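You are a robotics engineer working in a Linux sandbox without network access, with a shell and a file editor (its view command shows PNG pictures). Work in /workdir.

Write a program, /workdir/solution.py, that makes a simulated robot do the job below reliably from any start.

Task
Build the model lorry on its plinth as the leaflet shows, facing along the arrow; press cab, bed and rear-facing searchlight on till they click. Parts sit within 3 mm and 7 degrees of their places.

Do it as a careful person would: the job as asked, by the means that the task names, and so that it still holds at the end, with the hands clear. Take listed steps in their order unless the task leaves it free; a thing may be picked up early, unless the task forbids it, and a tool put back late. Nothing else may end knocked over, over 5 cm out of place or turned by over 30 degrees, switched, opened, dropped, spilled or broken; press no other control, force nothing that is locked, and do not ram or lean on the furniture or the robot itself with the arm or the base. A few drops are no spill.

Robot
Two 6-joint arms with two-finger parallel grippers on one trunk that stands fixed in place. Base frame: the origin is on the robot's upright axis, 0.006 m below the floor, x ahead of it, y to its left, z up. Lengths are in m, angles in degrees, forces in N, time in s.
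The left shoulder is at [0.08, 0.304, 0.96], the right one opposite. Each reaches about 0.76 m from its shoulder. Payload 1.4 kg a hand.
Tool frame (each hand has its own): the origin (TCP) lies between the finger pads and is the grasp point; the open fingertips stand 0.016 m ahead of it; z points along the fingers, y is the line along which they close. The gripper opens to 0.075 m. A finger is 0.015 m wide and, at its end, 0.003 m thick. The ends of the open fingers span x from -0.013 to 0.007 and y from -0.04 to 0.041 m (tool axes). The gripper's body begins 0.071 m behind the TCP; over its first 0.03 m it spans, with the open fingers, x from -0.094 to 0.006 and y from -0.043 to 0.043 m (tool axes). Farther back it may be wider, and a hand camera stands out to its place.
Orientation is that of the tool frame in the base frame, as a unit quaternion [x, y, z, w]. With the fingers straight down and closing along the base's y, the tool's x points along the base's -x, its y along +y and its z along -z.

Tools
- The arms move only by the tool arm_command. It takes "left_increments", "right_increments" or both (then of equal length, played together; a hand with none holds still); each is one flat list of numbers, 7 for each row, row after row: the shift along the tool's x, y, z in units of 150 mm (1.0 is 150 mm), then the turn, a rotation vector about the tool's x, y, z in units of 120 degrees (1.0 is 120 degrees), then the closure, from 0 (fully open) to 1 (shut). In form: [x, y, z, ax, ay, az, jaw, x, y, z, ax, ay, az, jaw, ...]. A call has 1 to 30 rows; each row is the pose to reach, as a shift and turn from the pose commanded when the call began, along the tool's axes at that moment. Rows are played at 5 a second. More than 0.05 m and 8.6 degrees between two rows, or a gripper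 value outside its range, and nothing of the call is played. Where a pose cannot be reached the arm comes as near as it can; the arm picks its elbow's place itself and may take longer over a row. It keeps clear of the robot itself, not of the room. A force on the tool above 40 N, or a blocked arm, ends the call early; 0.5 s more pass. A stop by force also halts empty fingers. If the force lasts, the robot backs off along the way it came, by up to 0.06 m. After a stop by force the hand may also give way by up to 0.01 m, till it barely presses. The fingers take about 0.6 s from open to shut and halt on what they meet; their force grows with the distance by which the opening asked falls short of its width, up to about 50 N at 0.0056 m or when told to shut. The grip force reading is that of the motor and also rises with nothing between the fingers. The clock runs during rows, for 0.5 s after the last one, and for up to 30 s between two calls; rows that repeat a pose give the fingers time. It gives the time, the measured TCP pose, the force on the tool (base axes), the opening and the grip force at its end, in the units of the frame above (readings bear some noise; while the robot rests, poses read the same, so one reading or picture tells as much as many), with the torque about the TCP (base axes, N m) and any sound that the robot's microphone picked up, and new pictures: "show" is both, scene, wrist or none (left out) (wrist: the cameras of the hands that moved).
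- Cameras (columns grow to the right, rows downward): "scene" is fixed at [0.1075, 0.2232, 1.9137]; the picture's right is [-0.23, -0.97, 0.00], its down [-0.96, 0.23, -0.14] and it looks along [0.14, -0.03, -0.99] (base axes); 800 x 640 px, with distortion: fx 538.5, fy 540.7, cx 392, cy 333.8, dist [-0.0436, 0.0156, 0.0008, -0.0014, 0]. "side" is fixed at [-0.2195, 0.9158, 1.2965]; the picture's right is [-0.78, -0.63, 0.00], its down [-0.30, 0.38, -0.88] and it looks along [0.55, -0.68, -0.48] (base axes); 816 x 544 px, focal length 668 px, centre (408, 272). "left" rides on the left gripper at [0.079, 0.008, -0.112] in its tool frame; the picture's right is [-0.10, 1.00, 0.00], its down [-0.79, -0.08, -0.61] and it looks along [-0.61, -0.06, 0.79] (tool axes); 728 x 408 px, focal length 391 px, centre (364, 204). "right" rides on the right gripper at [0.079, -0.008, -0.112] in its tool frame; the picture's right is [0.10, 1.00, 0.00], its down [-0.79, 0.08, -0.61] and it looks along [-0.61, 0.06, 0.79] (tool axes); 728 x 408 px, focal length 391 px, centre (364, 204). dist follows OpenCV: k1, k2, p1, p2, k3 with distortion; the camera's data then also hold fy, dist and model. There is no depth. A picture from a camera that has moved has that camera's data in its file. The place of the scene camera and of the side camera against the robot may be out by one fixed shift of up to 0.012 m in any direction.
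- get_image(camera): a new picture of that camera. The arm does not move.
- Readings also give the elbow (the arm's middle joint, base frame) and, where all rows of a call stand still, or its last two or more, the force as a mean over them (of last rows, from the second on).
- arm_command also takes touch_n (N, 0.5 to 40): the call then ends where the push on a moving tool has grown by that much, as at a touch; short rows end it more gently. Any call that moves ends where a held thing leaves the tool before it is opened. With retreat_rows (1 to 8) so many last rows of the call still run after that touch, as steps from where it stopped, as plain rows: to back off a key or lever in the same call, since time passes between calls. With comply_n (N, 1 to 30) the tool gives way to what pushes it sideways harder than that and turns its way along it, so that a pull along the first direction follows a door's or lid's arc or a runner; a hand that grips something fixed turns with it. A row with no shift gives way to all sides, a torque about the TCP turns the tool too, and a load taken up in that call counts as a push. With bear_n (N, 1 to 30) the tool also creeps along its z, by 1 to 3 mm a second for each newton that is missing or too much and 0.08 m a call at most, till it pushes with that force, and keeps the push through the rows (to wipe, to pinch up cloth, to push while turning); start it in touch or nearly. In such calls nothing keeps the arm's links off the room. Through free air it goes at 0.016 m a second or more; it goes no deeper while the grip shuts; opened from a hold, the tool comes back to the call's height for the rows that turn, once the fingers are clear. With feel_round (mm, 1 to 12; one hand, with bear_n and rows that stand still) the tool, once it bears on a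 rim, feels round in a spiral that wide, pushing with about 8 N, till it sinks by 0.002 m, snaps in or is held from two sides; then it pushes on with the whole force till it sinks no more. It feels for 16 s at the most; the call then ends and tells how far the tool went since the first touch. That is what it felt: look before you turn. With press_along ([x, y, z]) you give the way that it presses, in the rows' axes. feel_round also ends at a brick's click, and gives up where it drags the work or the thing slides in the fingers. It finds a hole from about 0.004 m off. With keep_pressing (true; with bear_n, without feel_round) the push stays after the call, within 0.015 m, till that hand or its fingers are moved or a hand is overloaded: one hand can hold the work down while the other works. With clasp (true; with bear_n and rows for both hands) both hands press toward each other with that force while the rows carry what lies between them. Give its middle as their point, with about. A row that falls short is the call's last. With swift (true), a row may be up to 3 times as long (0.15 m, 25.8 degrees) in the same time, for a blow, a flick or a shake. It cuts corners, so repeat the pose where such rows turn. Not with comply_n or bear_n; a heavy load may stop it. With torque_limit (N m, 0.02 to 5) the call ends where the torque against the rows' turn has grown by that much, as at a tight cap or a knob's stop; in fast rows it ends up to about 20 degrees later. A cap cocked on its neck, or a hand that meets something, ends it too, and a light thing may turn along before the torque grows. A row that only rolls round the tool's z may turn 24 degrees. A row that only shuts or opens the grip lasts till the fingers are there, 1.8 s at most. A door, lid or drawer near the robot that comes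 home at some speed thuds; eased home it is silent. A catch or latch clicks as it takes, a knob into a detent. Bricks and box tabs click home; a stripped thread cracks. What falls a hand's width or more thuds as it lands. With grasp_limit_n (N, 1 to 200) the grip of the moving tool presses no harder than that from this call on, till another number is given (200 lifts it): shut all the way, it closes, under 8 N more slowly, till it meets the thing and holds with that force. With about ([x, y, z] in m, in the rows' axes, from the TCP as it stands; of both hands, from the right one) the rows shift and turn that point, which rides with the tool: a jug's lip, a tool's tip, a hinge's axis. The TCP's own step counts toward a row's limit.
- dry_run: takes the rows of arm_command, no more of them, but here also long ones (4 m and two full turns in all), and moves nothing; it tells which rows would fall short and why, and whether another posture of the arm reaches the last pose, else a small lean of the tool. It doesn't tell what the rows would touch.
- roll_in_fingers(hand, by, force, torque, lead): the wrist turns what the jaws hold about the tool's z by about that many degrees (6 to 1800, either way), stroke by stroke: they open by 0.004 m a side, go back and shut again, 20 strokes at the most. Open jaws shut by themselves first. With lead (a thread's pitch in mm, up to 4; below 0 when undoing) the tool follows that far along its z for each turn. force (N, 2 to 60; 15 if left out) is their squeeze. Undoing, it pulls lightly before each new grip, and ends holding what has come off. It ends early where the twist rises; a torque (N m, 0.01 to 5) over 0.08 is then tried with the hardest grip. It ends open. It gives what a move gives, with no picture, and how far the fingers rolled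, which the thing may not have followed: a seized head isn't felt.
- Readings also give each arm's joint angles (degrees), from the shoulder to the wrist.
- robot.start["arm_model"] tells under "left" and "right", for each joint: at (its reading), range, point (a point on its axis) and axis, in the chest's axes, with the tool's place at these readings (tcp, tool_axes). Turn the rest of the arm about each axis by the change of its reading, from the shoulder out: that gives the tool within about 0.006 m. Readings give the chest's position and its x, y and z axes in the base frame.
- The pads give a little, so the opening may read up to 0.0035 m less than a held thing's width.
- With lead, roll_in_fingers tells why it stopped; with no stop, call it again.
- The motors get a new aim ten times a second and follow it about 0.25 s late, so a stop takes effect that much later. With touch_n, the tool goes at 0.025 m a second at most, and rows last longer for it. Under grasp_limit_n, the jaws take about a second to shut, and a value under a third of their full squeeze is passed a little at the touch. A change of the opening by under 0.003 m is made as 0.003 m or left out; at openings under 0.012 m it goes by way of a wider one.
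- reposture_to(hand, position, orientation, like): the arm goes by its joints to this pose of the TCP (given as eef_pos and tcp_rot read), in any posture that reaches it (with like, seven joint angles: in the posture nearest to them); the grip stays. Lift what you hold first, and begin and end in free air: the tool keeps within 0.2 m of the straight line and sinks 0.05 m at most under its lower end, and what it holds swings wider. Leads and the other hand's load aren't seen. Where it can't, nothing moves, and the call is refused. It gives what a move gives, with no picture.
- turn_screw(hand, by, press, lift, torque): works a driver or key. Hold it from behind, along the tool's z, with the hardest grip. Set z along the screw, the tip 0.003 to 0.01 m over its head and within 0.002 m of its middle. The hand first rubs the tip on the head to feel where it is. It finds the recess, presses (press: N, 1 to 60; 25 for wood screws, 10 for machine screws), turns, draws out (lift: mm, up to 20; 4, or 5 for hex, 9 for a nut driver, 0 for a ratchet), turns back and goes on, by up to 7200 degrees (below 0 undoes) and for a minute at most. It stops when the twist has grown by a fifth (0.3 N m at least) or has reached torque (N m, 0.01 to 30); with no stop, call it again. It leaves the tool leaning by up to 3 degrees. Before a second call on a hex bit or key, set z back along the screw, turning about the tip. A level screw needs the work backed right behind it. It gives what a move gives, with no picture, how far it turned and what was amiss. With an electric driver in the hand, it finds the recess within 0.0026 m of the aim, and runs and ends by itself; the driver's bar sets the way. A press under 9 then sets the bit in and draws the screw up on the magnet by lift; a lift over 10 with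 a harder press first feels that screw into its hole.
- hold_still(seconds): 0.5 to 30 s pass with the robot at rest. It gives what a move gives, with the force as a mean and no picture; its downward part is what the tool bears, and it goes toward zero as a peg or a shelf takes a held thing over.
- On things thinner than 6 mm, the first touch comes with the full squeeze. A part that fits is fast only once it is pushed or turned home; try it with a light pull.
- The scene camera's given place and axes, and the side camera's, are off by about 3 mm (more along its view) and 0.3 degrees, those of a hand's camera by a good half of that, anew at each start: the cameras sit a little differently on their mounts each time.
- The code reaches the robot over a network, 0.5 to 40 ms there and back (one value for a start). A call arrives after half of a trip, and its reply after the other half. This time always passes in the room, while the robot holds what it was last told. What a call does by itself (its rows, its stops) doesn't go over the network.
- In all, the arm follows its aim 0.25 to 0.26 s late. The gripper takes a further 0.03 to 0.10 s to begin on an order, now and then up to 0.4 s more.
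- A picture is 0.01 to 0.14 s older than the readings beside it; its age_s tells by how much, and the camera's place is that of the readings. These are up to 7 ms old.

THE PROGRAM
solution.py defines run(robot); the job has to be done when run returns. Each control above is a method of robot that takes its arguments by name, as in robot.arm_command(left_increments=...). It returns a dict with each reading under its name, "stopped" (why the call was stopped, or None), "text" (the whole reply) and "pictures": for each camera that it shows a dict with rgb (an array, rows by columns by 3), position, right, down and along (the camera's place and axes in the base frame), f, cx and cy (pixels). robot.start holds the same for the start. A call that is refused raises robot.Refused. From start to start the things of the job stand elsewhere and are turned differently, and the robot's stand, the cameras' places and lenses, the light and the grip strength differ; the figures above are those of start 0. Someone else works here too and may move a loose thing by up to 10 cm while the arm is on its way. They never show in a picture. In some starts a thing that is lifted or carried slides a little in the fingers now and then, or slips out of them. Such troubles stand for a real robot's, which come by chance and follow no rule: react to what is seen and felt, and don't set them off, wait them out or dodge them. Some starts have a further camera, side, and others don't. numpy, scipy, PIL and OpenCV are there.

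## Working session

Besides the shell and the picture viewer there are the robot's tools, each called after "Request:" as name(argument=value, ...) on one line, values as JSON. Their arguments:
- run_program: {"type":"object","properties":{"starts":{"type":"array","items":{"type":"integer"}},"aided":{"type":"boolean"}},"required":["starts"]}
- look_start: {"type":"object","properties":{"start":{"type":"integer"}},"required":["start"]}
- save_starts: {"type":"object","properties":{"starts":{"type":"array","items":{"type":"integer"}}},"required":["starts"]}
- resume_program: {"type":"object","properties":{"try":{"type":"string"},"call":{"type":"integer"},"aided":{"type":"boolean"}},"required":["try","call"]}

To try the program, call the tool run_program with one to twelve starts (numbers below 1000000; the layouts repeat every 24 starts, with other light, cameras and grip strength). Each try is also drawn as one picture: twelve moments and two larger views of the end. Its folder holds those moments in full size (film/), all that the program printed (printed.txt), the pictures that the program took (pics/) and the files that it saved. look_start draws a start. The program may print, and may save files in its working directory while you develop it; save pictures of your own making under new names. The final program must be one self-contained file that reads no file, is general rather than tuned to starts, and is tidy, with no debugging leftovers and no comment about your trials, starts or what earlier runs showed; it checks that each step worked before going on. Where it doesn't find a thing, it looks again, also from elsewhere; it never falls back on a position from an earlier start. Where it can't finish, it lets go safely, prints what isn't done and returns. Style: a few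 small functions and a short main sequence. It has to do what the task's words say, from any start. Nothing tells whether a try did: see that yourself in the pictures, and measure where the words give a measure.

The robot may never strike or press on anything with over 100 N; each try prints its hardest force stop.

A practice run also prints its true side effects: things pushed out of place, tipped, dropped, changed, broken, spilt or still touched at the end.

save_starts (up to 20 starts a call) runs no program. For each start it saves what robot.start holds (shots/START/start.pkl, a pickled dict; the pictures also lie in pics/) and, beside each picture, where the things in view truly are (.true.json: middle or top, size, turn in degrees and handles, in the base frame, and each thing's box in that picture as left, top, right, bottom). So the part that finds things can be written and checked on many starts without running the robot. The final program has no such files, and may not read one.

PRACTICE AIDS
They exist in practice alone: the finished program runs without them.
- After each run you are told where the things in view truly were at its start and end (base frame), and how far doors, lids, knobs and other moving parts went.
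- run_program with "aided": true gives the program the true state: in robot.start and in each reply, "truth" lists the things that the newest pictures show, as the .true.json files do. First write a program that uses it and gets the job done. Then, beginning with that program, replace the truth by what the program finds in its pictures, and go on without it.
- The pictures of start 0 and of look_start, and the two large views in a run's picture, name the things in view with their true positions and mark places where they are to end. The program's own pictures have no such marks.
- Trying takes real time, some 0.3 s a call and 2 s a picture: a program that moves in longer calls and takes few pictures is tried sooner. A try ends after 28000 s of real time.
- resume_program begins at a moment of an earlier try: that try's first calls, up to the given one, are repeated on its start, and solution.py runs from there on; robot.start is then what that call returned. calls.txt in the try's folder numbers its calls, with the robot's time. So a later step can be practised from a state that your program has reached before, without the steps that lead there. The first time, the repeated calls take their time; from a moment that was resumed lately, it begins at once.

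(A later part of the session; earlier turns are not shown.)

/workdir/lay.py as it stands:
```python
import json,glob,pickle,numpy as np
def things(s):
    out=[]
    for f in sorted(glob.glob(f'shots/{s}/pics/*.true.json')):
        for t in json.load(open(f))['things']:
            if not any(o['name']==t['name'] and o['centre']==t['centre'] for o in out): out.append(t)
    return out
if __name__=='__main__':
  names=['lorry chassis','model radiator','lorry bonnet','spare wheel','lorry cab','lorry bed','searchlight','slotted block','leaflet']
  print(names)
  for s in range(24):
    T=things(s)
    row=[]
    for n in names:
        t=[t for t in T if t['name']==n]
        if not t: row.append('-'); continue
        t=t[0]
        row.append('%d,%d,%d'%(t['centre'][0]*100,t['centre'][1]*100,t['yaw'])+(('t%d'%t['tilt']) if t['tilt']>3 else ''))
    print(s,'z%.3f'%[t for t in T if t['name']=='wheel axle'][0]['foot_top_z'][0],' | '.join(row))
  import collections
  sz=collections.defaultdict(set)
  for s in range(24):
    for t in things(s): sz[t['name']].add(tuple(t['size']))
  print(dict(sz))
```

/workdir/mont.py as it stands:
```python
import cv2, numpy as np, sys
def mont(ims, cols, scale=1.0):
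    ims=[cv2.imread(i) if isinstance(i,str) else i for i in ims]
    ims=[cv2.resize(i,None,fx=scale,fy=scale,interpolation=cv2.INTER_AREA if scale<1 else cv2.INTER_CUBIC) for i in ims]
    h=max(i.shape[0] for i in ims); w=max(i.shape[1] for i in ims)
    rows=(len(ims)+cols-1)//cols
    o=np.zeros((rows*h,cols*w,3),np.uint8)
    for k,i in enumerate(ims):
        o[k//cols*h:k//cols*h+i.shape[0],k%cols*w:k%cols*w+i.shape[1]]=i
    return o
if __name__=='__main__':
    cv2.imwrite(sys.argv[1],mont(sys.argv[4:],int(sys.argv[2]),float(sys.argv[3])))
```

```bash
cd /workdir && cat src/i_work.py src/z_main.py; cat tracer.py src/tracer.py 2>/dev/null; cat build.py ed.py
```

```text
# ---------------------------------------------------------------- handling the parts

SLIDE = spread((4, 0.3, 4), (1, 8, 1))


class Seat:
    """Where a part belongs on its carrier, and how it gets there.

    It enters `depth` above its place, by an opening of half length `span` that lies `foot` above its
    own origin, and has to be aimed within about `within`. It comes down `aside` of a close neighbour.
    One that has to click may be pressed on at `button`.
    """

    def __init__(self, name, carrier, local, depth, span, foot=0.0, within=0.5, aside=(0, 0), button=None):
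        self.name, self.carrier, self.local, self.depth, self.span = name, carrier, local, depth, span
        self.foot, self.within, self.aside, self.button = foot, within, aside, button
        self.part, self.clicked = None, False

    @property
    def T(self):
        return self.carrier.T @ self.local

    @property
    def filled(self):
        return bool(self.part) and self.part.parent is self.carrier

    @property
    def done(self):
        return self.filled and (self.clicked or not self.button)

    def miss(self, part):
        """The step from the seat to the part, in the carrier's axes."""
        return between(self.local, inv(self.carrier.T) @ part.like(self.T))

    def holds(self, part, mm, degrees):
        miss = self.miss(part)
        return norm(miss[:3] - (0, 0, bool(self.button and not self.clicked))) < mm and np.degrees(norm(miss[3:])) < degrees


def leaflet_steps(bench):
    base, frame, bed_ = bench["plinth"], bench["chassis"], bench["bed"]
    return [*[Seat("axle", base, shift(x, 0, 21), 1.5, 30, -21, 0.6) for x in (AXLES[0], AXLES[2], AXLES[1])],
            Seat("chassis", base, shift(0, 0, 39.7), 13, 80, -25, 0.6),
            Seat("bonnet", frame, shift(76), 8.5, 20),
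            Seat("radiator", frame, shift(107.6), 8.5, 20, aside=(4, 0)),
            Seat("cab", frame, shift(28.35), 8.5, 20, aside=(-4, 0), button=(0, 0, 66)),
            Seat("bed", frame, shift(-58), 8.5, 30, aside=(-4, 0), button=(-2, 0, 16.7)),
            Seat("spare wheel", bed_, shift(-18.7, 0, 23.7), 18, 3, -7),
            *[Seat("side board", bed_, shift(2.7, y, 30.7), 15.7, 50, -14, 0.4, (-3, 0)) for y in (-40.2, 40.2)],
            Seat("tail board", bed_, shift(-54.1, 0, 30.7) @ turn(Z, 90), 15.7, 33, -14, 0.4),
            Seat("searchlight", bed_, shift(23.5, 0, 32.1), 8.5, 12, button=(0, 0, 59))]


def backward(tool):
    """Directions in which open fingers can leave a part."""
    return [-(tool @ turn(Y, angle))[:3, 2] for angle in (0, 30, -30)]


def tolerance(mm, degrees):
    return np.linalg.inv(np.sqrt(spread(mm, degrees)))


def see_held(bench, arm, part, picture):
    """Measures how a part sits in the fingers."""
    if arm.gap < 1:
        raise Trouble(f"the {part.name} slipped out")
    part.loosen(spread((0.15, 0.03, 0.15), (0.1, 0.4, 0.1)))
    return bench.see(picture, part, SLIDE)


def pick(bench, part, move):
    """Brings the open fingers round a part, watching it on the way, and lifts it."""
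    arm, hold = move.arm, inv(part.T) @ move.start @ move.grip.tool
    park(bench, bench.other(arm))
    arm.opening = move.grip.opening
    arm.open_to(arm.opening)
    outside = way_out(bench, arm, part.T @ hold, backward(part.T @ hold))
    travel(bench, arm, joints_for(arm.base, outside))
    for goal, mm in ((inv(part.T) @ outside, (3, 2, 5)), (hold, (2, 1.5, 2)), (hold, (1.8, 1.2, 1.8))):
        picture = bench.snap(arm)
        if part.parent is bench["slotted block"]:
            bench.see(picture, part.parent, PLACE_DOUBT)
        if bench.see(picture, part, PLACE_DOUBT, least=0.35) is False:
            raise Trouble(f"the {part.name} is not where it was")
        if apart(arm.T, part.T @ goal)[0] > 8:
            arm.glide(part.T @ goal, 6)
        arm.settle(part.T @ goal, tolerance(mm, (2, 2.5, 2)) @ np.kron(np.eye(2), arm.T[:3, :3].T), 10)
    arm.open_to(move.grip.width + 3)
    arm.open_to(0)
    trace("gripped", arm.gap, move.grip.width, between(hold, inv(part.T) @ arm.T) * DEG)
    if not -4 < arm.gap - move.grip.width < 3:
        raise Trouble(f"the grip on the {part.name} failed")
    planned = inv(move.grip.tool)
    local = nudged(planned, between(planned, inv(arm.T) @ part.like(arm.T @ planned)) * (1, 0, 1, 0, 1, 0))
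    part.attach(arm, arm.T @ local, spread((0.6, 1.2, 0.6), 1.2))
    arm.glide(way_out(bench, arm, arm.T, [Z]), 5)
    see_held(bench, arm, part, bench.snap(arm))


def see_carrier(bench, arm, seat, picture):
    """Measures what a part is to sit on; the lorry has a little play on its plinth."""
    if seat.carrier is bench.table:
        return None
    if seat.carrier in (bench["chassis"], bench["bed"]):
        bench["chassis"].loosen(spread((0.3, 0.25, 0.02), (0.02, 0.02, 0.12)))
    return bench.see(picture, seat.carrier, ARM_DOUBT, arm)


def measure(bench, eyes, part, seat):
    """Sees the held part and its carrier together, with the camera of its own hand and of the one that watches."""
    for arm in eyes:
        picture = bench.snap(arm)
        if arm is part.parent:
            see_held(bench, arm, part, picture)
        see_carrier(bench, arm, seat, picture)
        if arm is not part.parent:
            bench.see(picture, part, SLIDE + ARM_DOUBT / 4)


def hover(arm, part, seat, tool):
    """Settles just above the seat's entry, on the arc by which the shoulder will lower the part."""
    entry = shift(0, 0, seat.depth) @ tool
    foot = seat.T[:3, 3] + (seat.depth + seat.foot) * Z
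    arc = arm.jacobian(arm.joints, foot)[:3, 1]
    shear = np.eye(6)
    shear[:2, 2] = -arc[:2] / arc[2]
    tilt = min(2.2, 90 / part.shape.hull.radius)
    weights = tolerance((seat.within, seat.within, 2.2), (tilt, tilt, np.degrees(seat.within / seat.span)))
    return arm.settle(shift(*3.5 * arc / arc[2]) @ entry, weights @ shear @ lever(foot - entry[:3, 3]))


def push(force, sway=0.0):
    """Forces that grow to a downward push and then sway round."""
    rising = [(0, 0, -force * k / 4) for k in (0, 0.5, 1, 2, 3, 4)]
    circling = [(sway * np.cos(a), sway * np.sin(a), -force) for a in np.arange(8 if sway else 0) * np.pi / 4]
    return np.array(rising + circling + rising[-1:])


def lower(arm, part, seat, tool):
    """Lowers the hovering part, shakes it where it catches, and pushes it lightly once it has entered."""
    trace("hover", seat.miss(part) * DEG)
    arm.sink(seat.miss(part)[2] - seat.depth + 3)
    trace("sunk", seat.miss(part) * DEG)
    if seat.miss(part)[2] > max(seat.depth - 3, 1):
        arm.sink(6, shaking=seat.depth > 0)
        trace("shaken", seat.miss(part) * DEG)
    for force in (5, 7):
        if 1.5 < seat.miss(part)[2] < seat.depth - 2:
            arm.bear(tool, push(force, 1.5))
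            trace("bore", seat.miss(part) * DEG)


def insert(bench, arm, part, seat, end):
    """Carries the part over its seat and lowers it in, anew where it lands on the rim; returns the arms that look on."""
    end = min(part.kind.twins, key=lambda twin: apart(seat.T @ twin, end)[1])
    random, eyes = np.random.default_rng(arm.clicks), [arm]

    def tool(x=0.0, y=0.0, z=0.0):
        return shift(*seat.carrier.T[:3, :3] @ (x, y, z)) @ seat.T @ end @ inv(part.local)

    travel(bench, arm, joints_for(arm.base, way_out(bench, arm, tool(*seat.aside, seat.depth), [Z])))
    if seat.depth:
        eyes = post_watcher(bench, arm, tool(z=seat.depth + 4), [part, seat.carrier], apply(seat.T, (seat.depth + seat.foot) * Z))
    measure(bench, eyes, part, seat)
    for attempt in range(7):
        arm.glide(tool(*np.multiply(seat.aside, attempt == 0) / 2, seat.depth + 6), 5)
        off = random.normal(size=2) * min(0.25 * attempt, 0.9)
        for _ in range(4):
            measure(bench, eyes, part, seat)
            if not hover(arm, part, seat, tool(*off)):
                break
        lower(arm, part, seat, tool())
        measure(bench, eyes, part, seat)
        trace("LOWERED", part.name, attempt, seat.miss(part) * DEG)
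        if seat.holds(part, 2.5, 6) if seat.depth else seat.miss(part)[2] < 3:
            return eyes
    raise Trouble(f"the {part.name} does not go in")


def press(arm, most):
    """Pushes down harder and harder, as far as the wrist can, till a click is heard."""
    before, start = arm.clicks, arm.T
    most = min(most, 0.27 / np.abs(arm.jacobian(arm.joints, arm.T[:3, 3])[2] / STIFFNESS).max())
    for low, high in itertools.pairwise(np.linspace(4, most, 7)):
        arm.bear(shift(0, 0, -0.5) @ arm.T, np.linspace(low, high, 4)[:, None] * -Z)
        trace("pressed", high, between(start, arm.T) * DEG, _D.last[arm.side + "_wrist_force"])
        if arm.clicks > before or apart(start, arm.T)[0] > 9:
            break
    return arm.clicks > before


def press_with_fingertips(bench, seat):
    """Presses on a part that sits in its seat but has not clicked."""
    arm, touch = plan_touch(bench, seat.T @ shift(*seat.button))
    touch = inv(seat.T) @ touch
    park(bench, bench.other(arm))
    arm.opening = 0
    arm.open_to(0)
    travel(bench, arm, joints_for(arm.base, way_out(bench, arm, seat.T @ touch, [Z])))
    for height in (None, 4, 4):
        picture = bench.snap(arm)
        see_carrier(bench, arm, seat, picture)
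        bench.see(picture, seat.part, ARM_DOUBT, arm)
        goal = shift(0, 0, height or (arm.T - seat.T @ touch)[2, 3]) @ seat.T @ touch
        if apart(arm.T, goal)[0] > 8:
            arm.glide(goal, 5)
        arm.settle(goal, tolerance((1.2, 1.2, 2.5), 4), 12)
    arm.bear(seat.T @ touch, push(4))
    seat.clicked = press(arm, 36)
    withdraw(bench, arm)


def withdraw(bench, arm):
    """Opens the fingers as far as they were before the grip and takes the hand clear."""
    arm.relax()
    arm.open_to(min(arm.gap + 4, arm.opening))
    arm.open_to(arm.opening)
    arm.glide(way_out(bench, arm, arm.T, backward(arm.T) + [Z]), 5)


def let_go(bench, arm, part):
    arm.relax()
    part.attach(bench.table, part.T, spread(1, 2))
    withdraw(bench, arm)


def check(bench, eyes, seat):
    """Looks whether the part sits in its seat, and if so makes it one with its carrier."""
    part, seen = seat.part, []
    for arm in eyes:
        picture = bench.snap(arm)
        seen.append([see_carrier(bench, arm, seat, picture), bench.see(picture, part, PLACE_DOUBT + spread((0, 0, 5), 3))])
    trace("PLACED", part.name, seen, seat.miss(part) * DEG)
    if any(map(all, seen)) and seat.holds(part, 2.7, 6.5):
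        snug = seat.carrier is bench["chassis"] or seat.button
        part.attach(seat.carrier, seat.T if snug else part.T, spread(0.2, 0.3))


def set_aside(bench, arm, part):
    """Puts a held part down: a board in its slot, anything else on bare table."""
    hold = arm, Grip(inv(part.local), arm.gap, 0)
    arm.glide(way_out(bench, arm, arm.T, [Z]), 5)
    park(bench, bench.other(arm))
    if part in bench.things[-3:]:
        seats = [Seat(part.name, bench["slotted block"], shift(0, 36 * (bench.things[-3:].index(part) - 1), 22), 9.3, 30, -14)]
    else:
        seats = [table_seat(bench, part, T) for T in free_places(bench, part)[0]]
    places = np.array([seat.T for seat in seats]).reshape(-1, 1, 4, 4) @ part.kind.twins
    (cost,), (end,) = grip_costs(bench, part, places.reshape(-1, 4, 4), [hold])
    if not np.isfinite(cost):
        raise Trouble(f"no place to put the {part.name} down")
    insert(bench, arm, part, min(seats, key=lambda seat: min(sum(apart(seat.T @ twin, end)) for twin in part.kind.twins)), end)
    let_go(bench, arm, part)


def table_seat(bench, part, T):
    return Seat(part.name, bench.table, inv(bench.table.T) @ T, 0, 40, within=4)


def free_hands(bench):
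    """After a mishap, empties the hands and takes them clear of things."""
    for arm in bench.arms:
        for part in bench.on(arm):
            if arm.gap < 1:
                part.attach(bench.table, part.T, PLACE_DOUBT)
                part.local, part.parent = part.T, None
            else:
                set_aside(bench, arm, part)
        if clearance(bench, arm, arm.joints[None], arm.gap)[0] < 10:
            withdraw(bench, arm)


def bring(bench, seat):
    """Moves the part into its seat, or to where it can be gripped better."""
    part, move = seat.part, plan(bench, seat.part, seat.T)
    pick(bench, part, move)
    clicks = move.arm.clicks
    eyes = insert(bench, move.arm, part, seat if move.final else table_seat(bench, part, move.end), move.end)
    if move.final and seat.button:
        seat.clicked = move.arm.clicks > clicks or press(move.arm, 30)
    let_go(bench, move.arm, part)
    if move.final:
        check(bench, eyes, seat)
        park(bench, bench.other(move.arm))


def advance(bench, seat):
    """Does whatever comes next for a seat, going by where its part is seen."""
    if not seat.filled:
        survey(bench)
        arm = inspect(bench, seat.part)
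        if seat.holds(seat.part, 12, 20):
            check(bench, [arm], seat)
    if not seat.filled:
        bring(bench, seat)
    if seat.filled and not seat.done:
        press_with_fingertips(bench, seat)


def mount(bench, seat, taken):
    """Keeps at a seat, through mishaps, till its part is on; returns whether it is."""
    loose = [thing for thing in bench.all(seat.name) if thing not in taken]
    seat.part = seat.part or min(loose, key=lambda thing: norm(thing.centre - seat.T[:3, 3]))
    for _ in range(7):
        try:
            free_hands(bench)
            advance(bench, seat)
        except Trouble as trouble:
            trace("TROUBLE", trouble)
            print(f"{seat.name}: {trouble}")
        if seat.done:
            return True
    return False


def run(robot):
    bench = Bench(robot)
    get_ready(bench)
    seats = leaflet_steps(bench)
    for seat in seats:
        if not mount(bench, seat, [s.part for s in seats]):
            break
    free_hands(bench)
    for arm in bench.arms:
        park(bench, arm)
    print("Not done:", ", ".join(seat.name for seat in seats if not seat.done) or "nothing")
import pickle,os,time,traceback
np.set_printoptions(precision=1,suppress=True,linewidth=200)
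class _D: log=None; n=0; b=None; t0=time.time(); calls=0; sim=0; moves=[]
DEG=np.array([1,1,1,57.3,57.3,57.3])
def _w(*a): print('%4d %4d'%(_D.calls,time.time()-_D.t0),*a,file=_D.log,flush=True)
def _ov(p,bodies,others,label):
    pts,n,c=outline(p,list(bodies),list(others),most=400); uv=p.project(pts); H,W=p.rgb.shape[:2]
    if not len(uv): return
    x0,y0=np.maximum(uv.min(0)-25,0).astype(int); x1,y1=np.minimum(uv.max(0)+25,[W,H]).astype(int); s=min(400/(x1-x0),300/(y1-y0))
    im=cv2.resize(np.clip(np.maximum(p.rgb[y0:y1,x0:x1,::-1],0)**.8*215,0,255).astype(np.uint8),None,fx=s,fy=s,interpolation=cv2.INTER_CUBIC)
    for u,v in (uv-[x0,y0]+.5)*s-.5: cv2.circle(im,(int(round(u*8)),int(round(v*8))),3,(0,0,255),-1,cv2.LINE_AA,3)
    im=im[::-1,::-1].copy(); cv2.putText(im,label,(2,14),0,.5,(255,0,0),2); _D.n+=1; cv2.imwrite('ov/%04d_%03d.jpg'%(_D.calls,_D.n),im)
def state(b):
    F=b.belief.frames
    return dict(cov=b.belief.cov,frames=[(F.index(f.parent) if f.parent else None,f.local) for f in F],ground=b.ground,
      arms=[{k:v for k,v in a.__dict__.items() if isinstance(v,(np.ndarray,float,int,list))} for a in b.arms])
def trace(k,*a):
    if k=='see':
        p,t,f,o=a; _w('  see',getattr(p.frame.parent,'side','scene')[0],t.name,'%.2f'%f.score,int(f.count),between(t.T,f.T)*DEG); _ov(p,[(s,f.T@L) for s,L in o[0]],o[1],'%d %s %.2f'%(_D.calls,t.name,f.score))
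    elif k=='find':
        p,t,T,s,g=a; _w('  find',getattr(p.frame.parent,'side','scene')[0],t.name,' '.join('%.2f'%x for x in sorted([x[1] for x in g])[::-1][:3]),T[:3,3],T[2,:3]); _ov(p,[(t.shape,T)],[],'%d F %s %.2f'%(_D.calls,t.name,s))
    elif k=='snap': _D.b=a[0]; pickle.dump((a[1],state(a[0])),open('ov/%04d.pkl'%_D.calls,'wb'))
    elif k=='plan': _w('PLAN',a[0].name,'%.1f'%a[1],[(h[0].side[0],h[1].width,round(np.degrees(np.arccos(np.clip(-(T@h[1].tool)[2,2],-1,1))))) for h,T in a[2]])
    elif k=='note': r=a[0]; _D.moves.append((_D.calls,r.side,r.read,r.aim,np.r_[a[1][r.side+'_wrist_force'],a[1][r.side+'_torque']],r.bias,r.friction,r.gap))
    elif k=='settle': _w('    settle',a[0])
    elif k=='data': _D.moves.append(a)
    else: _w(k,*[round(float(x),2) if isinstance(x,(float,np.floating)) else x for x in a])
class _R:
    def __init__(s,r): s.r=r; s.start=r.start; s.Refused=r.Refused
    def __getattr__(s,n):
        def f(**k):
            _D.calls+=1; r=getattr(s.r,n)(**k); _D.last=r
            if n!='get_image':
                x=[l for l in r['text'].split('\n') if not l.startswith(('time','left_','right_','chest')) and 'joints allow' not in l]
                if x: _w('  !!',' / '.join(x)[:300])
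            return r
        return f
_run=run
def run(robot):
    os.makedirs('ov',exist_ok=True); _D.log=open('log.txt','w')
    try: _run(_R(robot))
    except Exception: _w(traceback.format_exc()); print(traceback.format_exc().split('\n')[-2])
    _w('END cpu',round(time.process_time())); pickle.dump(_D.moves,open('data.pkl','wb'))
import glob,sys,re
# build.py [experiment.py | final]
src=''.join(open(f).read() for f in sorted(glob.glob('/workdir/src/[a-z]_*.py')))
arg=sys.argv[1] if len(sys.argv)>1 else ''
if arg=='final': src=re.sub(r'^ *trace\(.*\n','',src,flags=re.M).rstrip()+'\n'
else: src+='\n\n'+(open(arg).read() if arg else '')+'\n\n'+open('/workdir/tracer.py').read()
compile(src,'s','exec'); open('/workdir/solution.py','w').write(src); print(src.count('\n'),'lines')
def sub(f,*pairs):
    f='/workdir/src/'+f if not f.startswith('/') else f
    import glob; f=glob.glob(f+'*')[0]; s=open(f).read()
    for a,b in zip(pairs[::2],pairs[1::2]):
        if isinstance(a,tuple):
            i=s.index(a[0]); j=s.index(a[1],i+1) if a[1] else len(s); s=s[:i]+b+s[j:]
        else:
            assert a in s,a; s=s.replace(a,b)
    open(f,'w').write(s)
```

```bash
cd /workdir && ls && cat rp.py lg.py sm.py fp.py hv.py ov.py; ls tries 2>/dev/null | tail; nproc; free -g
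```

```text
an1.py
an2.py
an3.py
an4.py
an5.py
an6.py
an7.py
an8.py
an9.py
avg.py
ba.py
base0.py
bm.py
bm1.pkl
bm2.pkl
build.py
cal0.py
cal1.py
cal2.py
cal3.py
dev.py
dims.json
ed.py
ex1.py
ex2.py
ex3.py
ex4.py
ex5.py
ex6.py
fing.py
fp.py
hv.py
ins.py
jd.py
k0.py
k1.py
lay.py
lf.py
lf2.py
lg.py
mkbench.py
mont.py
newfit.py
o1
o2
obs1.pkl
obs2.pkl
ortho.py
ov.py
pics
plot.py
pm.py
rp.py
runs
shots
show.py
sm.py
solution.py
src
src_013
start0
t1.py
t2.py
t3.py
t4.py
t5.py
t6.py
t7.py
t8.py
t9.py
tracer.py
v
x1.py
x2.py
from dev import *
import dev,json
class R: pass
def rdir(run): r,s=run.split('_'); return f'/workdir/runs/{int(r):03d}_start{s}'
def snaps(run): return [int(f[-8:-4]) for f in sorted(glob.glob(rdir(run)+'/ov/*.pkl'))]
def replay(run,call):
    d=rdir(run); S=snaps(run); call=max(c for c in S if c<=call); name,st=pickle.load(open(f'{d}/ov/{call:04d}.pkl','rb'))
    r=R(); r.start=pickle.load(open('/workdir/shots/0/start.pkl','rb')); b=Bench(r); F=b.belief.frames
    for f,(p,l) in zip(F,st['frames']): f.parent=None if p is None else F[p]; f.local=l
    b.belief.cov=st['cov']; b.ground=st['ground']
    for a,x in zip(b.arms,st['arms']): a.__dict__.update(x)
    P=sorted([f for f in glob.glob(d+'/pics/*.png') if int(f.split('/')[-1].split('_')[0])>0],key=lambda f:int(f.split('/')[-1].split('_')[0]))
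    f=P[S.index(call)]; assert name in f,(name,f); data=json.load(open(f[:-3]+'json')); data['rgb']=cv2.imread(f)[...,::-1]
    arm={'left':b.arms[0],'right':b.arms[1]}.get(name)
    return b,Picture(data,arm.camera if arm else b.overhead),arm
import sys,re
# lg.py run from to [all]
run=sys.argv[1]; a=int(sys.argv[2]) if len(sys.argv)>2 else 0; b=int(sys.argv[3]) if len(sys.argv)>3 else 99999; full=len(sys.argv)>4
r,s=run.split('_'); n=0
for l in open(f'/workdir/runs/{int(r):03d}_start{s}/log.txt'):
    m=re.match(r' *(\d+) +(\d+) (.*)',l)
    if not m: 
        if b==99999 and (not l.startswith(' ') or 'File' in l): print(l.rstrip()[:160])
        continue
    if not a<=int(m[1])<=b: continue
    t=re.sub(r'\s+',' ',m[3]).replace('[ ','[').replace(' ]',']').replace('. ',' ').replace('.]',']').strip()
    if t.startswith('settle') and not full: n+=1; continue
    if t.startswith('see') and not full:
        v=re.search(r'([01]\.\d\d) \d+ \[(.*)\]',t); x=[abs(float(k)) for k in v[2].split()]
        if float(v[1])>=.5 and max(x)<3: continue
    if t.startswith('find') and not full and float(re.search(r'(-?\d\.\d\d)|$',t)[1] or 0)>.35: continue
    if 'bottle' in t: continue
    print(m[1],('(s%d) '%(n-1) if n>1 else '')+t[:200]); n=0
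import sys,re,glob
for f in sorted(glob.glob(f'/workdir/runs/{int(sys.argv[1]):03d}_start*/log.txt'),key=lambda f:int(f.split('start')[1].split('/')[0])):
    o=[];n=0
    for l in open(f):
        w=l.split()
        if ' LOWERED' in l: n=int(re.search(r' (\d) \[',l)[1])
        elif ' PLACED' in l: o.append('%s%s%s'%(w[3][:3],w[0],'(%d)'%n if n else '')); n=0
        elif 'heard:' in l: o.append({'snap':'+'}.get(w[-1],w[-1].upper()+w[0]))
        elif 'TROUBLE' in l: o.append('T'+w[0])
        elif 'END' in l: o.append('END %s %ss cpu%s'%(w[0],w[1],w[-1]))
    print(f.split('start')[1].split('/')[0]+':',' '.join(o).replace('+ ','+'))
from rp import *
# fp.py cols scale run:calls   full pictures with the believed outlines (suffix n: none)
ims=[]
for a in sys.argv[3:]:
  run,cs=a.split(':')
  for c in cs.split(','):
    b,p,arm=replay(run,int(c.rstrip('n'))); B=[(t.shape,t.T) for t in b.things if t.parent and t.name!='leaflet']; O=b.bodies(b.things)
    if c.endswith('n'): B=[(B[0][0],shift(0,0,-5000))]
    im=overlay(p,B,O,scale=float(sys.argv[2]),crop=False,flip=bool(arm) and p.T[2,1]>0); cv2.putText(im,'%s %s %s'%(run,c,arm.side if arm else ''),(2,14),0,.5,(255,0,0),2); ims.append(im)
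cv2.imwrite('v/a.png',mont(ims,int(sys.argv[1])))
from rp import *
# hv.py name cols size run:calls...   refit and show
ims=[]; name=sys.argv[1]; S=int(sys.argv[3])
for a in sys.argv[4:]:
  run,cs=a.split(':')
  for c in cs.split(','):
    b,p,a=replay(run,int(c)); t=min(b.all(name),key=lambda t:norm(t.centre-p.eye-150*p.T[:3,2])); m,o=b.group(t)
    f=Fit(p,m,t.T,spread(2,2),o)
    im=overlay(p,[(s,f.T@L) for s,L in m],o,size=(S,S),pad=8); cv2.putText(im,'%s %s %.2f'%(run,c,f.score),(2,14),0,.5,(255,0,0),2); ims.append(im)
cv2.imwrite('v/a.png',mont(ims,int(sys.argv[2])))
import sys,glob,cv2
from mont import mont
# ov.py cols scale run:call,call ...
fs=[]
for a in sys.argv[3:]:
    run,cs=a.split(':'); r,s=run.split('_')
    for c in cs.split(','):
        c,_,k=c.partition('.'); g=sorted(glob.glob(f'/workdir/runs/{int(r):03d}_start{s}/ov/{int(c):04d}_*.jpg')); fs+=[g[int(k)]] if k else g
cv2.imwrite('/workdir/v/a.png',mont(fs,int(sys.argv[1]),float(sys.argv[2])))
2
               total        used        free      shared  buff/cache   available
Mem:               3           0           3           0           0           3
Swap:              0           0           0
```

```bash
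cd /workdir && cat t4.py dev.py; cat pm.py ba.py | head -150
```

```text
import dev
from dev import *
from lay import things
class R: pass
G=[]
dev.trace=lambda k,*a:G.append(a)
NM={'axle':'wheel axle','chassis':'lorry chassis','bed':'lorry bed','cab':'lorry cab','bonnet':'lorry bonnet','radiator':'model radiator'}
PL={5:(490,-90,78),13:(489,64,94),14:(437,245,85),22:(545,-45,85)}
def world(s):
    r=R(); r.start=pickle.load(open(f'shots/{s}/start.pkl','rb')); b=Bench(r); p=Picture(r.start['pictures']['scene'],b.overhead); TT=things(s)
    bl=b['slotted block']
    for t,y in zip(b.things[-3:],(-36,0,36)): t.attach(bl,shift(0,y,22),lying(1,1))
    for t in b.things[:-3]:
        tr=[x for x in TT if x['name']==NM.get(t.name,t.name)]; z=b.table.T[2,3]
        if t.name=='plinth' and s in PL: t.attach(b.table,shift(*PL[s][:2],z)@turn(Z,PL[s][2])@t.kind.rests[0],lying(1,1))
        elif t.name in('plinth','leaflet','slotted block') or not tr: b.find(p,t,t.kind.rests[:1],least=.2)
        else: x=tr[0]; TT.remove(x); t.attach(b.table,shift(x['centre'][0]*1000,x['centre'][1]*1000,z)@turn(Z,x['yaw']+180)@t.kind.rests[0],lying(1,1))
    b.ground=ConvexHull(np.concatenate([apply(t.T,t.shape.hull.points) for t in b.things if t.parent])[:,:2]).equations
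    return b
if __name__=='__main__':
  for s in map(int,sys.argv[1:]):
    b=world(s); P=b['plinth'].T; C=P@shift(0,0,39.7); B=C@shift(-58); out=[]; t0=time.time()
    seq=[(t,P@shift(x,0,21)) for t,x in zip(b.all('axle'),AXLES[::-1])]+[(b['chassis'],C),(b['bonnet'],C@shift(76)),(b['radiator'],C@shift(107.6)),(b['cab'],C@shift(28.35)),(b['bed'],B),(b['spare wheel'],B@shift(-18.7,0,23.7))]
    seq+=[(t,B@shift(2.7,y,30.7)) for t,y in zip(b.all('side board'),(-40.2,40.2))]+[(b['tail board'],B@shift(-54.1,0,30.7)@turn(Z,90)),(b['searchlight'],B@shift(23.5,0,32.1))]
    for t,g in seq:
        if t.parent:
          try:
            m=plan(b,t,g); _,c,ch=G[-1]; lean=lambda T:np.degrees(np.arccos(-T[2,2].clip(-1,1))); h=ch[-1][0]
            out.append('%s %s%d/%d'%(t.name[:3],''.join(x[0][0].side[0] for x in ch[:1]+ch[1::2]),c,lean((m.end if m.final else grip_costs(b,t,g@t.kind.twins,[h])[1][0])@h[1].tool)+.5))
          except Trouble as e:
            H=list(itertools.product(b.arms,grips_of(t.kind))); out.append(t.name[:3]+' FAIL%.0f,%.0f'%tuple(grip_costs(b,t,T@t.kind.twins,H)[0].min() for T in (t.T,g)))
        t.attach(b['plinth'],g,lying(1,1))
    print(s,'%ds'%(time.time()-t0),' '.join(out),flush=True)
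import os
os.environ['OPENBLAS_NUM_THREADS']='1'
import glob,pickle,sys,time
from mont import mont
for f in sorted(glob.glob('/workdir/src/[a-y]_*.py')): exec(compile(open(f).read(),f,'exec'))
np.set_printoptions(precision=2,suppress=True,linewidth=170)
def load(run): return pickle.load(open(sorted(glob.glob(f'/workdir/runs/{run}*/log.pkl'),key=len)[0],'rb'))
def overlay(p,bodies,others=(),scale=3,crop=True,flip=True,pad=25,size=None):
    pts,n,c=outline(p,list(bodies),list(others),most=1500); uv=p.project(pts)
    H,W=p.rgb.shape[:2]
    if crop and len(uv): x0,y0=np.maximum(uv.min(0)-pad,0).astype(int); x1,y1=np.minimum(uv.max(0)+pad,[W,H]).astype(int)
    else: x0,y0,x1,y1=0,0,W,H
    if size: scale=min(size[0]/(x1-x0),size[1]/(y1-y0))
    im=cv2.resize(np.clip(np.maximum(p.rgb[y0:y1,x0:x1,::-1],0)**.8*215,0,255).astype(np.uint8),None,fx=scale,fy=scale,interpolation=cv2.INTER_CUBIC)
    for u,v in (uv-[x0,y0]+.5)*scale-.5: cv2.circle(im,(int(round(u*8)),int(round(v*8))),5,(0,0,255),-1,cv2.LINE_AA,3)
    return im[::-1,::-1].copy() if flip else im

def trace(*a): pass
from dev import *
import json,os
D=json.load(open('dims.json')) if os.path.exists('dims.json') else {}
USED=[]
class P:
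    def __init__(s,n): s.n=n
    def __call__(s,k,v=None):
        k=s.n+'.'+k
        if k not in D: D[k]=v
        if k not in USED: USED.append(k)
        return D[k]
def plinth():
    V=P('plinth'); h=V('h',12)
    S=[rounded(both(V('L',139)),both(V('W',67)),(-h,-.2),V('r',2),BROWN),box(both(V('fl',135)),both(V('fw',63)),(-.2,0),FELT)]
    for x in (V('x1',80),V('x2',-37),V('x1')-164):
        for s in (1,-1):
            S+=[box(both(V('cl',17),x),(s*V('cy0',50.5),s*V('cy1',54.5)),(0,V('ch',3)),WOOD)]
            S+=[box((x+k*V('cx0',13),x+k*V('cx1',17)),(s*V('cy2',35),s*V('cy0')),(0,V('ch2',3)),WOOD) for k in (1,-1)]
    y=V('ay',41.5)
    S+=[box((V('a0',-5),V('a1',25)),both(V('aw',4.5),y),(0,.1),WHITE),prism([(V('a1'),y-V('ah',10)),(V('a1'),y+V('ah')),(V('a2',47),y)],(0,.1),WHITE)]
    S+=[box((s*139,s*V('tab',161)),both(V('tw',12)),(-h,2-h),(.8,.8,.84)) for s in (1,-1)]
    return Shape(S)
def axle():
    V=P('axle'); S=[lathe([(V('r',6),-V('c0',27)),(V('r'),V('c0'))],IRON,turn(X,90))]
    for s in (1,-1):
        T=turn(X,90*s); a,b,c,R=V('t0',34),49,V('tc',3),V('R',21)
        S+=[lathe([(V('cr',10),V('c0')),(V('cr'),a)],IRON,T),lathe([(V('R2',19),a),(R,a+c),(R,b-c),(V('R2'),b)],BLACK,T),lathe([(V('hr',12),b),(V('hr'),b+.1)],GREEN,T)]
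    return Shape(S)
def chassis():
    V=P('chassis'); t=V('t',12); w=V('w',25); h=V('h',8); b=V('b',1.5)
    S=[box((V('x0',-108.5),V('x1',119)),both(w),(-t,0),IRON),box((V('x1'),V('x2',125.5)),both(V('bw',40)),(V('bz0',-10),V('bz1',-3)),IRON)]
    for n,x,l,ww in (('bed',-58,31,9),('cab',V('cabx',33),9,15),('bon',76,13,8),('rad',V('radx',112.5),3.5,12)):
        S+=[tenon(both(V(n+'l',l),x),both(V(n+'w',ww)),(0,h),b,WOOD)]
    arc=[(V('f%dx'%i,x),V('f%dz'%i,z)) for i,(x,z) in enumerate([(14,-9),(50,-9),(63,4),(80,8),(97,3),(108,-9)])]
    for s in (1,-1):
        for i,(p,q) in enumerate(zip(arc,arc[1:])):
            S+=[Solid([(x,s*y,z-d) for x,z in (p,q) for y in (w if i==0 else V('fy0',26),V('fy1',50)) for d in (0,1.5)],GREEN)]
        for x in (78,-38,-86):
            S+=[box((x+V('kx',0)+k*V('k0',6.5),x+V('kx')+k*V('k1',12.5)),(s*V('ky0',15),s*V('ky1',24)),(-V('kz',26),-t),BLACK) for k in (1,-1)]
    return Shape(S)
def bonnet():
    V=P('bonnet'); w=V('w',20);h=V('h',35.5)
    S=[rounded(both(23.5),both(w),(0,h),V('r',4),GREEN),box((V('s0',-21),V('s1',21)),both(V('sw',.8)),(h,h+.4),IRON)]
    for s in (1,-1): S+=[box(both(V('lw',.9),V('lx',0)+V('ls',4.5)*k),(s*w,s*(w+.2)),(V('l0',9),V('l1',23)),BLACK) for k in range(-3,4)]
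    return Shape(S)
def radiator():
    V=P('rad'); t=V('t',7.5);h=V('h',38)
    S=[rounded(both(t),both(V('w',21)),(0,h),V('r',3),GREEN),lathe([(V('cr',3),h),(V('cr'),V('ch',40))],BRASS,shift(V('cx',0)),12),
       box((t,t+.3),both(V('gw',15)),(V('g0',4),V('g1',33)),(.5,.5,.5))]
    for s in (1,-1):
        T=shift(0,s*26,V('lz',26))@turn(Y,90)
        S+=[lathe([(V('lr',5),V('l0',1)),(V('lr'),V('l1',9))],BLACK,T,12),lathe([(V('er',4.3),V('l1')),(V('er'),V('l1')+.5)],CREAM,T,12)]
    return Shape(S)
def cab():
    V=P('cab'); l=V('l',23);w=V('w',28);h=V('h',62)
    S=[rounded(both(l),both(w),(0,h+1),V('r',3),GREEN),rounded((V('r0',-24),V('r1',27)),both(V('rw',29.5)),(h,66),V('rr',1.5),IRON),
       box((V('s0',-10),V('s1',10)),both(V('sw',16)),(-.1,0),(.15,.25,.12))]
    for s in (1,-1):
        S+=[box((V('w0',-10),V('w1',18)),(s*w,s*(w+.2)),(V('wz0',38),V('wz1',57)),GLASS),box((l,l+.2),(s*V('f0',2),s*V('f1',24)),(V('fz0',40),V('fz1',57)),GLASS)]
        T=shift(V('sx',2),s*w,V('sz',20))@turn(X,90)
        S+=[prism([(0,V('sr',9)),(-2.9,0),(2.9,0)],both(.2),RED,T@turn(Z,72*k)) for k in range(5)]
    return Shape(S)
def bed():
    V=P('bed'); f=V('f',15);w=V('w',47);x0=-59.5;x1=59.5;hb=V('hb',54); px=V('px',28);ph=V('ph',31); k=V('k',33)
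    S=[box((x0,x1),both(w),(V('f0',10),f),WOOD),box((hb,x1),both(w),(f,50),GREEN),box((V('u0',-38),V('u1',38)),both(V('uw',16)),(0,V('f0')),BLACK),
       box(both(V('pw',12),px),both(V('pw')),(f,ph),GREEN),tenon(both(V('tw',5),px),both(V('tw')),(ph,V('th',39)),1.2,WOOD),
       lathe([(V('gr',3.5),f),(V('gr'),V('gh',35)-2),(V('gr')-1.2,V('gh'))],WOOD,shift(V('gx',-18)),12)]
    for s in (1,-1):
        for a,b in ((V('y0',33.5),V('y1',36.5)),(V('y2',43.5),V('y3',46.5))):
            S+=[box((V('fx',48),hb),(s*a,s*b),(f,V('k2',33)),BLACK),box((V('x2',-49),V('rx',-41)),(s*a,s*b),(f,k),BLACK)]
        S+=[box((x0,V('x3',-47)),(s*V('y4',35),s*V('y3')),(f,k),BLACK)]
        S+=[box(x,(s*V('y5',28),s*V('y4')),(f,k),BLACK) for x in ((x0,V('x1',-56.5)),(V('x2'),V('x4',-46)))]
    return Shape(S)
def light():
    V=P('light'); b=V('b',12);bh=V('bh',12);yw=V('yw',20);yi=V('yi',17);t=V('t',6);pz=V('pz',40)
    T=shift(V('dx',0),0,V('dz',40))@turn(Y,-V('ang',65)); r=V('dr',16); d1=V('d1',13)
    S=[rounded(both(b),both(b),(0,bh),V('r',2),GREY),box(both(t),both(yw),(V('y0',13),V('y1',16)),GREY),
       lathe([(V('dr0',14),V('d0',-13)),(V('dr1',16),V('d0')+V('dc',3)),(r,d1)],GREY,T),lathe([(16,d1),(16,d1+V('rim',1))],BRASS,T),lathe([(V('lr',14),d1),(V('lr'),d1+V('rim')+.2)],CREAM,T),
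       box(both(V('s',6)),both(V('s')),(-.1,0),IRON)]
    for s in (1,-1):
        S+=[box(both(t),(s*yi,s*yw),(V('y1'),V('y2',44)),GREY),lathe([(3,yw),(3,yw+1)],BRASS,shift(0,0,pz)@turn(X,90*s),12)]
    return Shape(S)
def spare():
    V=P('spare'); c=V('c',3)
    return Shape([lathe([(V('R2',19),0),(21,c),(21,14-c),(V('R2'),14)],BLACK),lathe([(V('hr',12),-.1),(V('hr'),14.1)],GREEN),lathe([(V('o',4.5),-.2),(V('o'),14.2)],(.1,.12,.1),facets=12)])
def block():
    V=P('block'); S=[box(both(V('l',30)),both(V('w',50)),(0,V('h',8)),OAK)]
    for k,l in ((-1,50),(0,50),(1,33.5)):
        S+=[box(both(V('l')),(36*k+s*V('r0',3.2),36*k+s*V('r1',11)),(V('h'),V('rh',17)),OAK) for s in (1,-1)]
        S+=[box(both(l),both(V('t',2.5),36*k),(8,V('top',36)),GREEN)]
    return Shape(S)
from pm import *
from scipy.spatial import cKDTree
def masked(l):
    h=list(l['pictures'])[0]; return Picture(l['pictures'][h]),h
def fingers(gap):
    S=[]
    for s in (1,-1):
        S+=[Solid([(x,s*(gap/2+y),z) for x,y,z in [(6,-3,19),(-7,-3,19),(6,6,19),(-7,6,19),(9,-3,-60),(-94,-3,-60),(9,28,-60),(-94,28,-60)]],BLACK)]
    return Shape(S+[box((-94,8),both(50),(-85,-55),BLACK)])
def tool(l,h): return pose(Rotation.from_quat(l[h+'_tcp_rot']).as_matrix(),1000*np.array(l[h+'_eef_pos']))
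def render(p,bodies,box_,st):
    u,v=np.meshgrid(np.arange(box_[0],box_[2],st)+(st-1)/2,np.arange(box_[1],box_[3],st)+(st-1)/2)
    d,c,w=cast(bodies,p.eye,p.rays(np.c_[u.ravel(),v.ravel()])); return c.reshape(*u.shape,3),w.reshape(u.shape)
def coarse(p,shape,T,others,rad=72,st=4):
    H,W=p.rgb.shape[:2]
    im=tone(cv2.resize(p.rgb,None,fx=1/st,fy=1/st,interpolation=cv2.INTER_AREA)); free=render(p,others,(0,0,W,H),st)[1]<0
    best=(-1e9,)
    for roll in (-5,0,5):
        T2=nudged(T,np.r_[0,0,0,p.T[:3,2]*np.radians(roll)])
        c,w=render(p,[(shape,T2)],(-rad,-rad,W+rad,H+rad),st); t=tone(c); bg=tone(TABLE)
        m=(w>=0).astype(np.float32); f=free.astype(np.float32)
        sc=2*cv2.matchTemplate((t-bg),(im-bg)*f[...,None],cv2.TM_CCORR)-cv2.matchTemplate(((t-bg)**2).sum(-1),f,cv2.TM_CCORR)
        j,i=np.unravel_index(sc.argmax(),sc.shape)
        if sc.max()>best[0]: best=(sc.max(),T2,np.array([rad-i*st,rad-j*st]))
    _,T,d=best; c=apply(T,shape.hull.centre); uv=np.clip(p.project(c),0,[W,H]); a,b=p.rays([uv,uv+d])
    return shift(*p.eye)@pose(rot(np.cross(a,b)))@shift(*-p.eye)@T
def init(build,logs,place):
    sh=build(); out=[]
    for l in logs:
        p,h=masked(l); oth=[(fingers(l[h+'_finger_gap']*1000),tool(l,h))]
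        T=coarse(p,sh,place(l),oth); C=shift(*sh.hull.centre)
        f=Fit(p,[(sh,inv(C))],T@C,spread(5,4),oth,(14,10,8,4)); out.append(dict(p=p,T=f.T@inv(C),oth=oth,l=l,h=h,score=f.score))
    print('init',np.array([o['score'] for o in out])); return out
def adjust(build,views,reaches=(7,6,5,4,3,3),fixed=(),sig=1.5):
    USED.clear(); build(); keys=[k for k in USED if k.split('.')[1] not in fixed]; v0=np.array([D[k] for k in keys],float)
    for reach in reaches:
        sh=build(); dE=[]
        for k in keys:
            D[k]+=.02; s2=build(); D[k]-=.02
            dE.append(np.concatenate([(b.points[cKDTree(b.points).query(a.edges)[1]]-a.edges)/.02 for a,b in zip(sh.solids,s2.solids)]))
        dE=np.array(dE); dE[np.abs(dE)>8]=0; n=len(keys); H=np.eye(n)/sig**2; g=(v0-[D[k] for k in keys])/sig**2; res=[]
        for v in views:
            p=v['p']; C=shift(*sh.hull.centre); f=Fit(p,[(sh,inv(C))],v['T']@C,spread(3,2),v['oth'],(reach+2,3)); T=v['T']=f.T@inv(C); v['score']=f.score; v['fit']=f
            if f.score<.3: continue
            pts,nr,col=outline(p,[(sh,T)],v['oth']); sc,off=edge_scores(p,p.project(pts),nr,col,reach); J=edge_motion(p,pts,nr,T[:3,3])
            vote=sc/(1+(off/(reach/2.5))**2)**2; b=vote.argmax(1); r=np.arange(len(b)); w=vote[r,b]; e=off[r,b]
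            q=apply(inv(T),pts); A=sh.edges[:,0];B=sh.edges[:,1]-A
            t=np.clip((q@B.T-(A*B).sum(1))/(B*B).sum(1),0,1); d2=(q*q).sum(1)[:,None]-2*q@A.T+(A*A).sum(1)-2*t*(q@B.T-(A*B).sum(1))+t*t*(B*B).sum(1)
            k=d2.argmin(1); t=t[r,k]; dp=dE[:,k,0]*(1-t)[:,None]+dE[:,k,1]*t[:,None]
            K=np.einsum('pnc,nc->np',dp,J[:,:3]@T[:3,:3]); Hjj=np.linalg.inv((J.T*w)@J+1e-3*np.eye(6)); Hkj=(K.T*w)@J
            H+=(K.T*w)@K-Hkj@Hjj@Hkj.T; g+=(K.T*w)@e-Hkj@Hjj@((J.T*w)@e); res.append(np.sqrt((w*e*e).sum()/w.sum()))
        for k,d in zip(keys,np.linalg.solve(H,g)): D[k]=float(D[k]+d)
    sd=np.sqrt(np.diag(np.linalg.inv(H)))
    print('rms %.2f'%np.mean(res),'scores',np.array([v['score'] for v in views])); print(' '.join('%s=%.2f%s'%(k.split('.')[1],D[k],'?' if s>.3 else '') for k,s in zip(keys,sd)))
    json.dump(D,open('dims.json','w'))
def sheet(build,views,size=(460,330)): sh=build(); return [overlay(v['p'],[(sh,v['T'])],v['oth'],size=size,pad=10) for v in views]
def logs(run,*tags): return [l for l in load(run) if l.get('pictures') and l['tag'] in tags]
def truth(name,local,i=0):
    def f(l):
```

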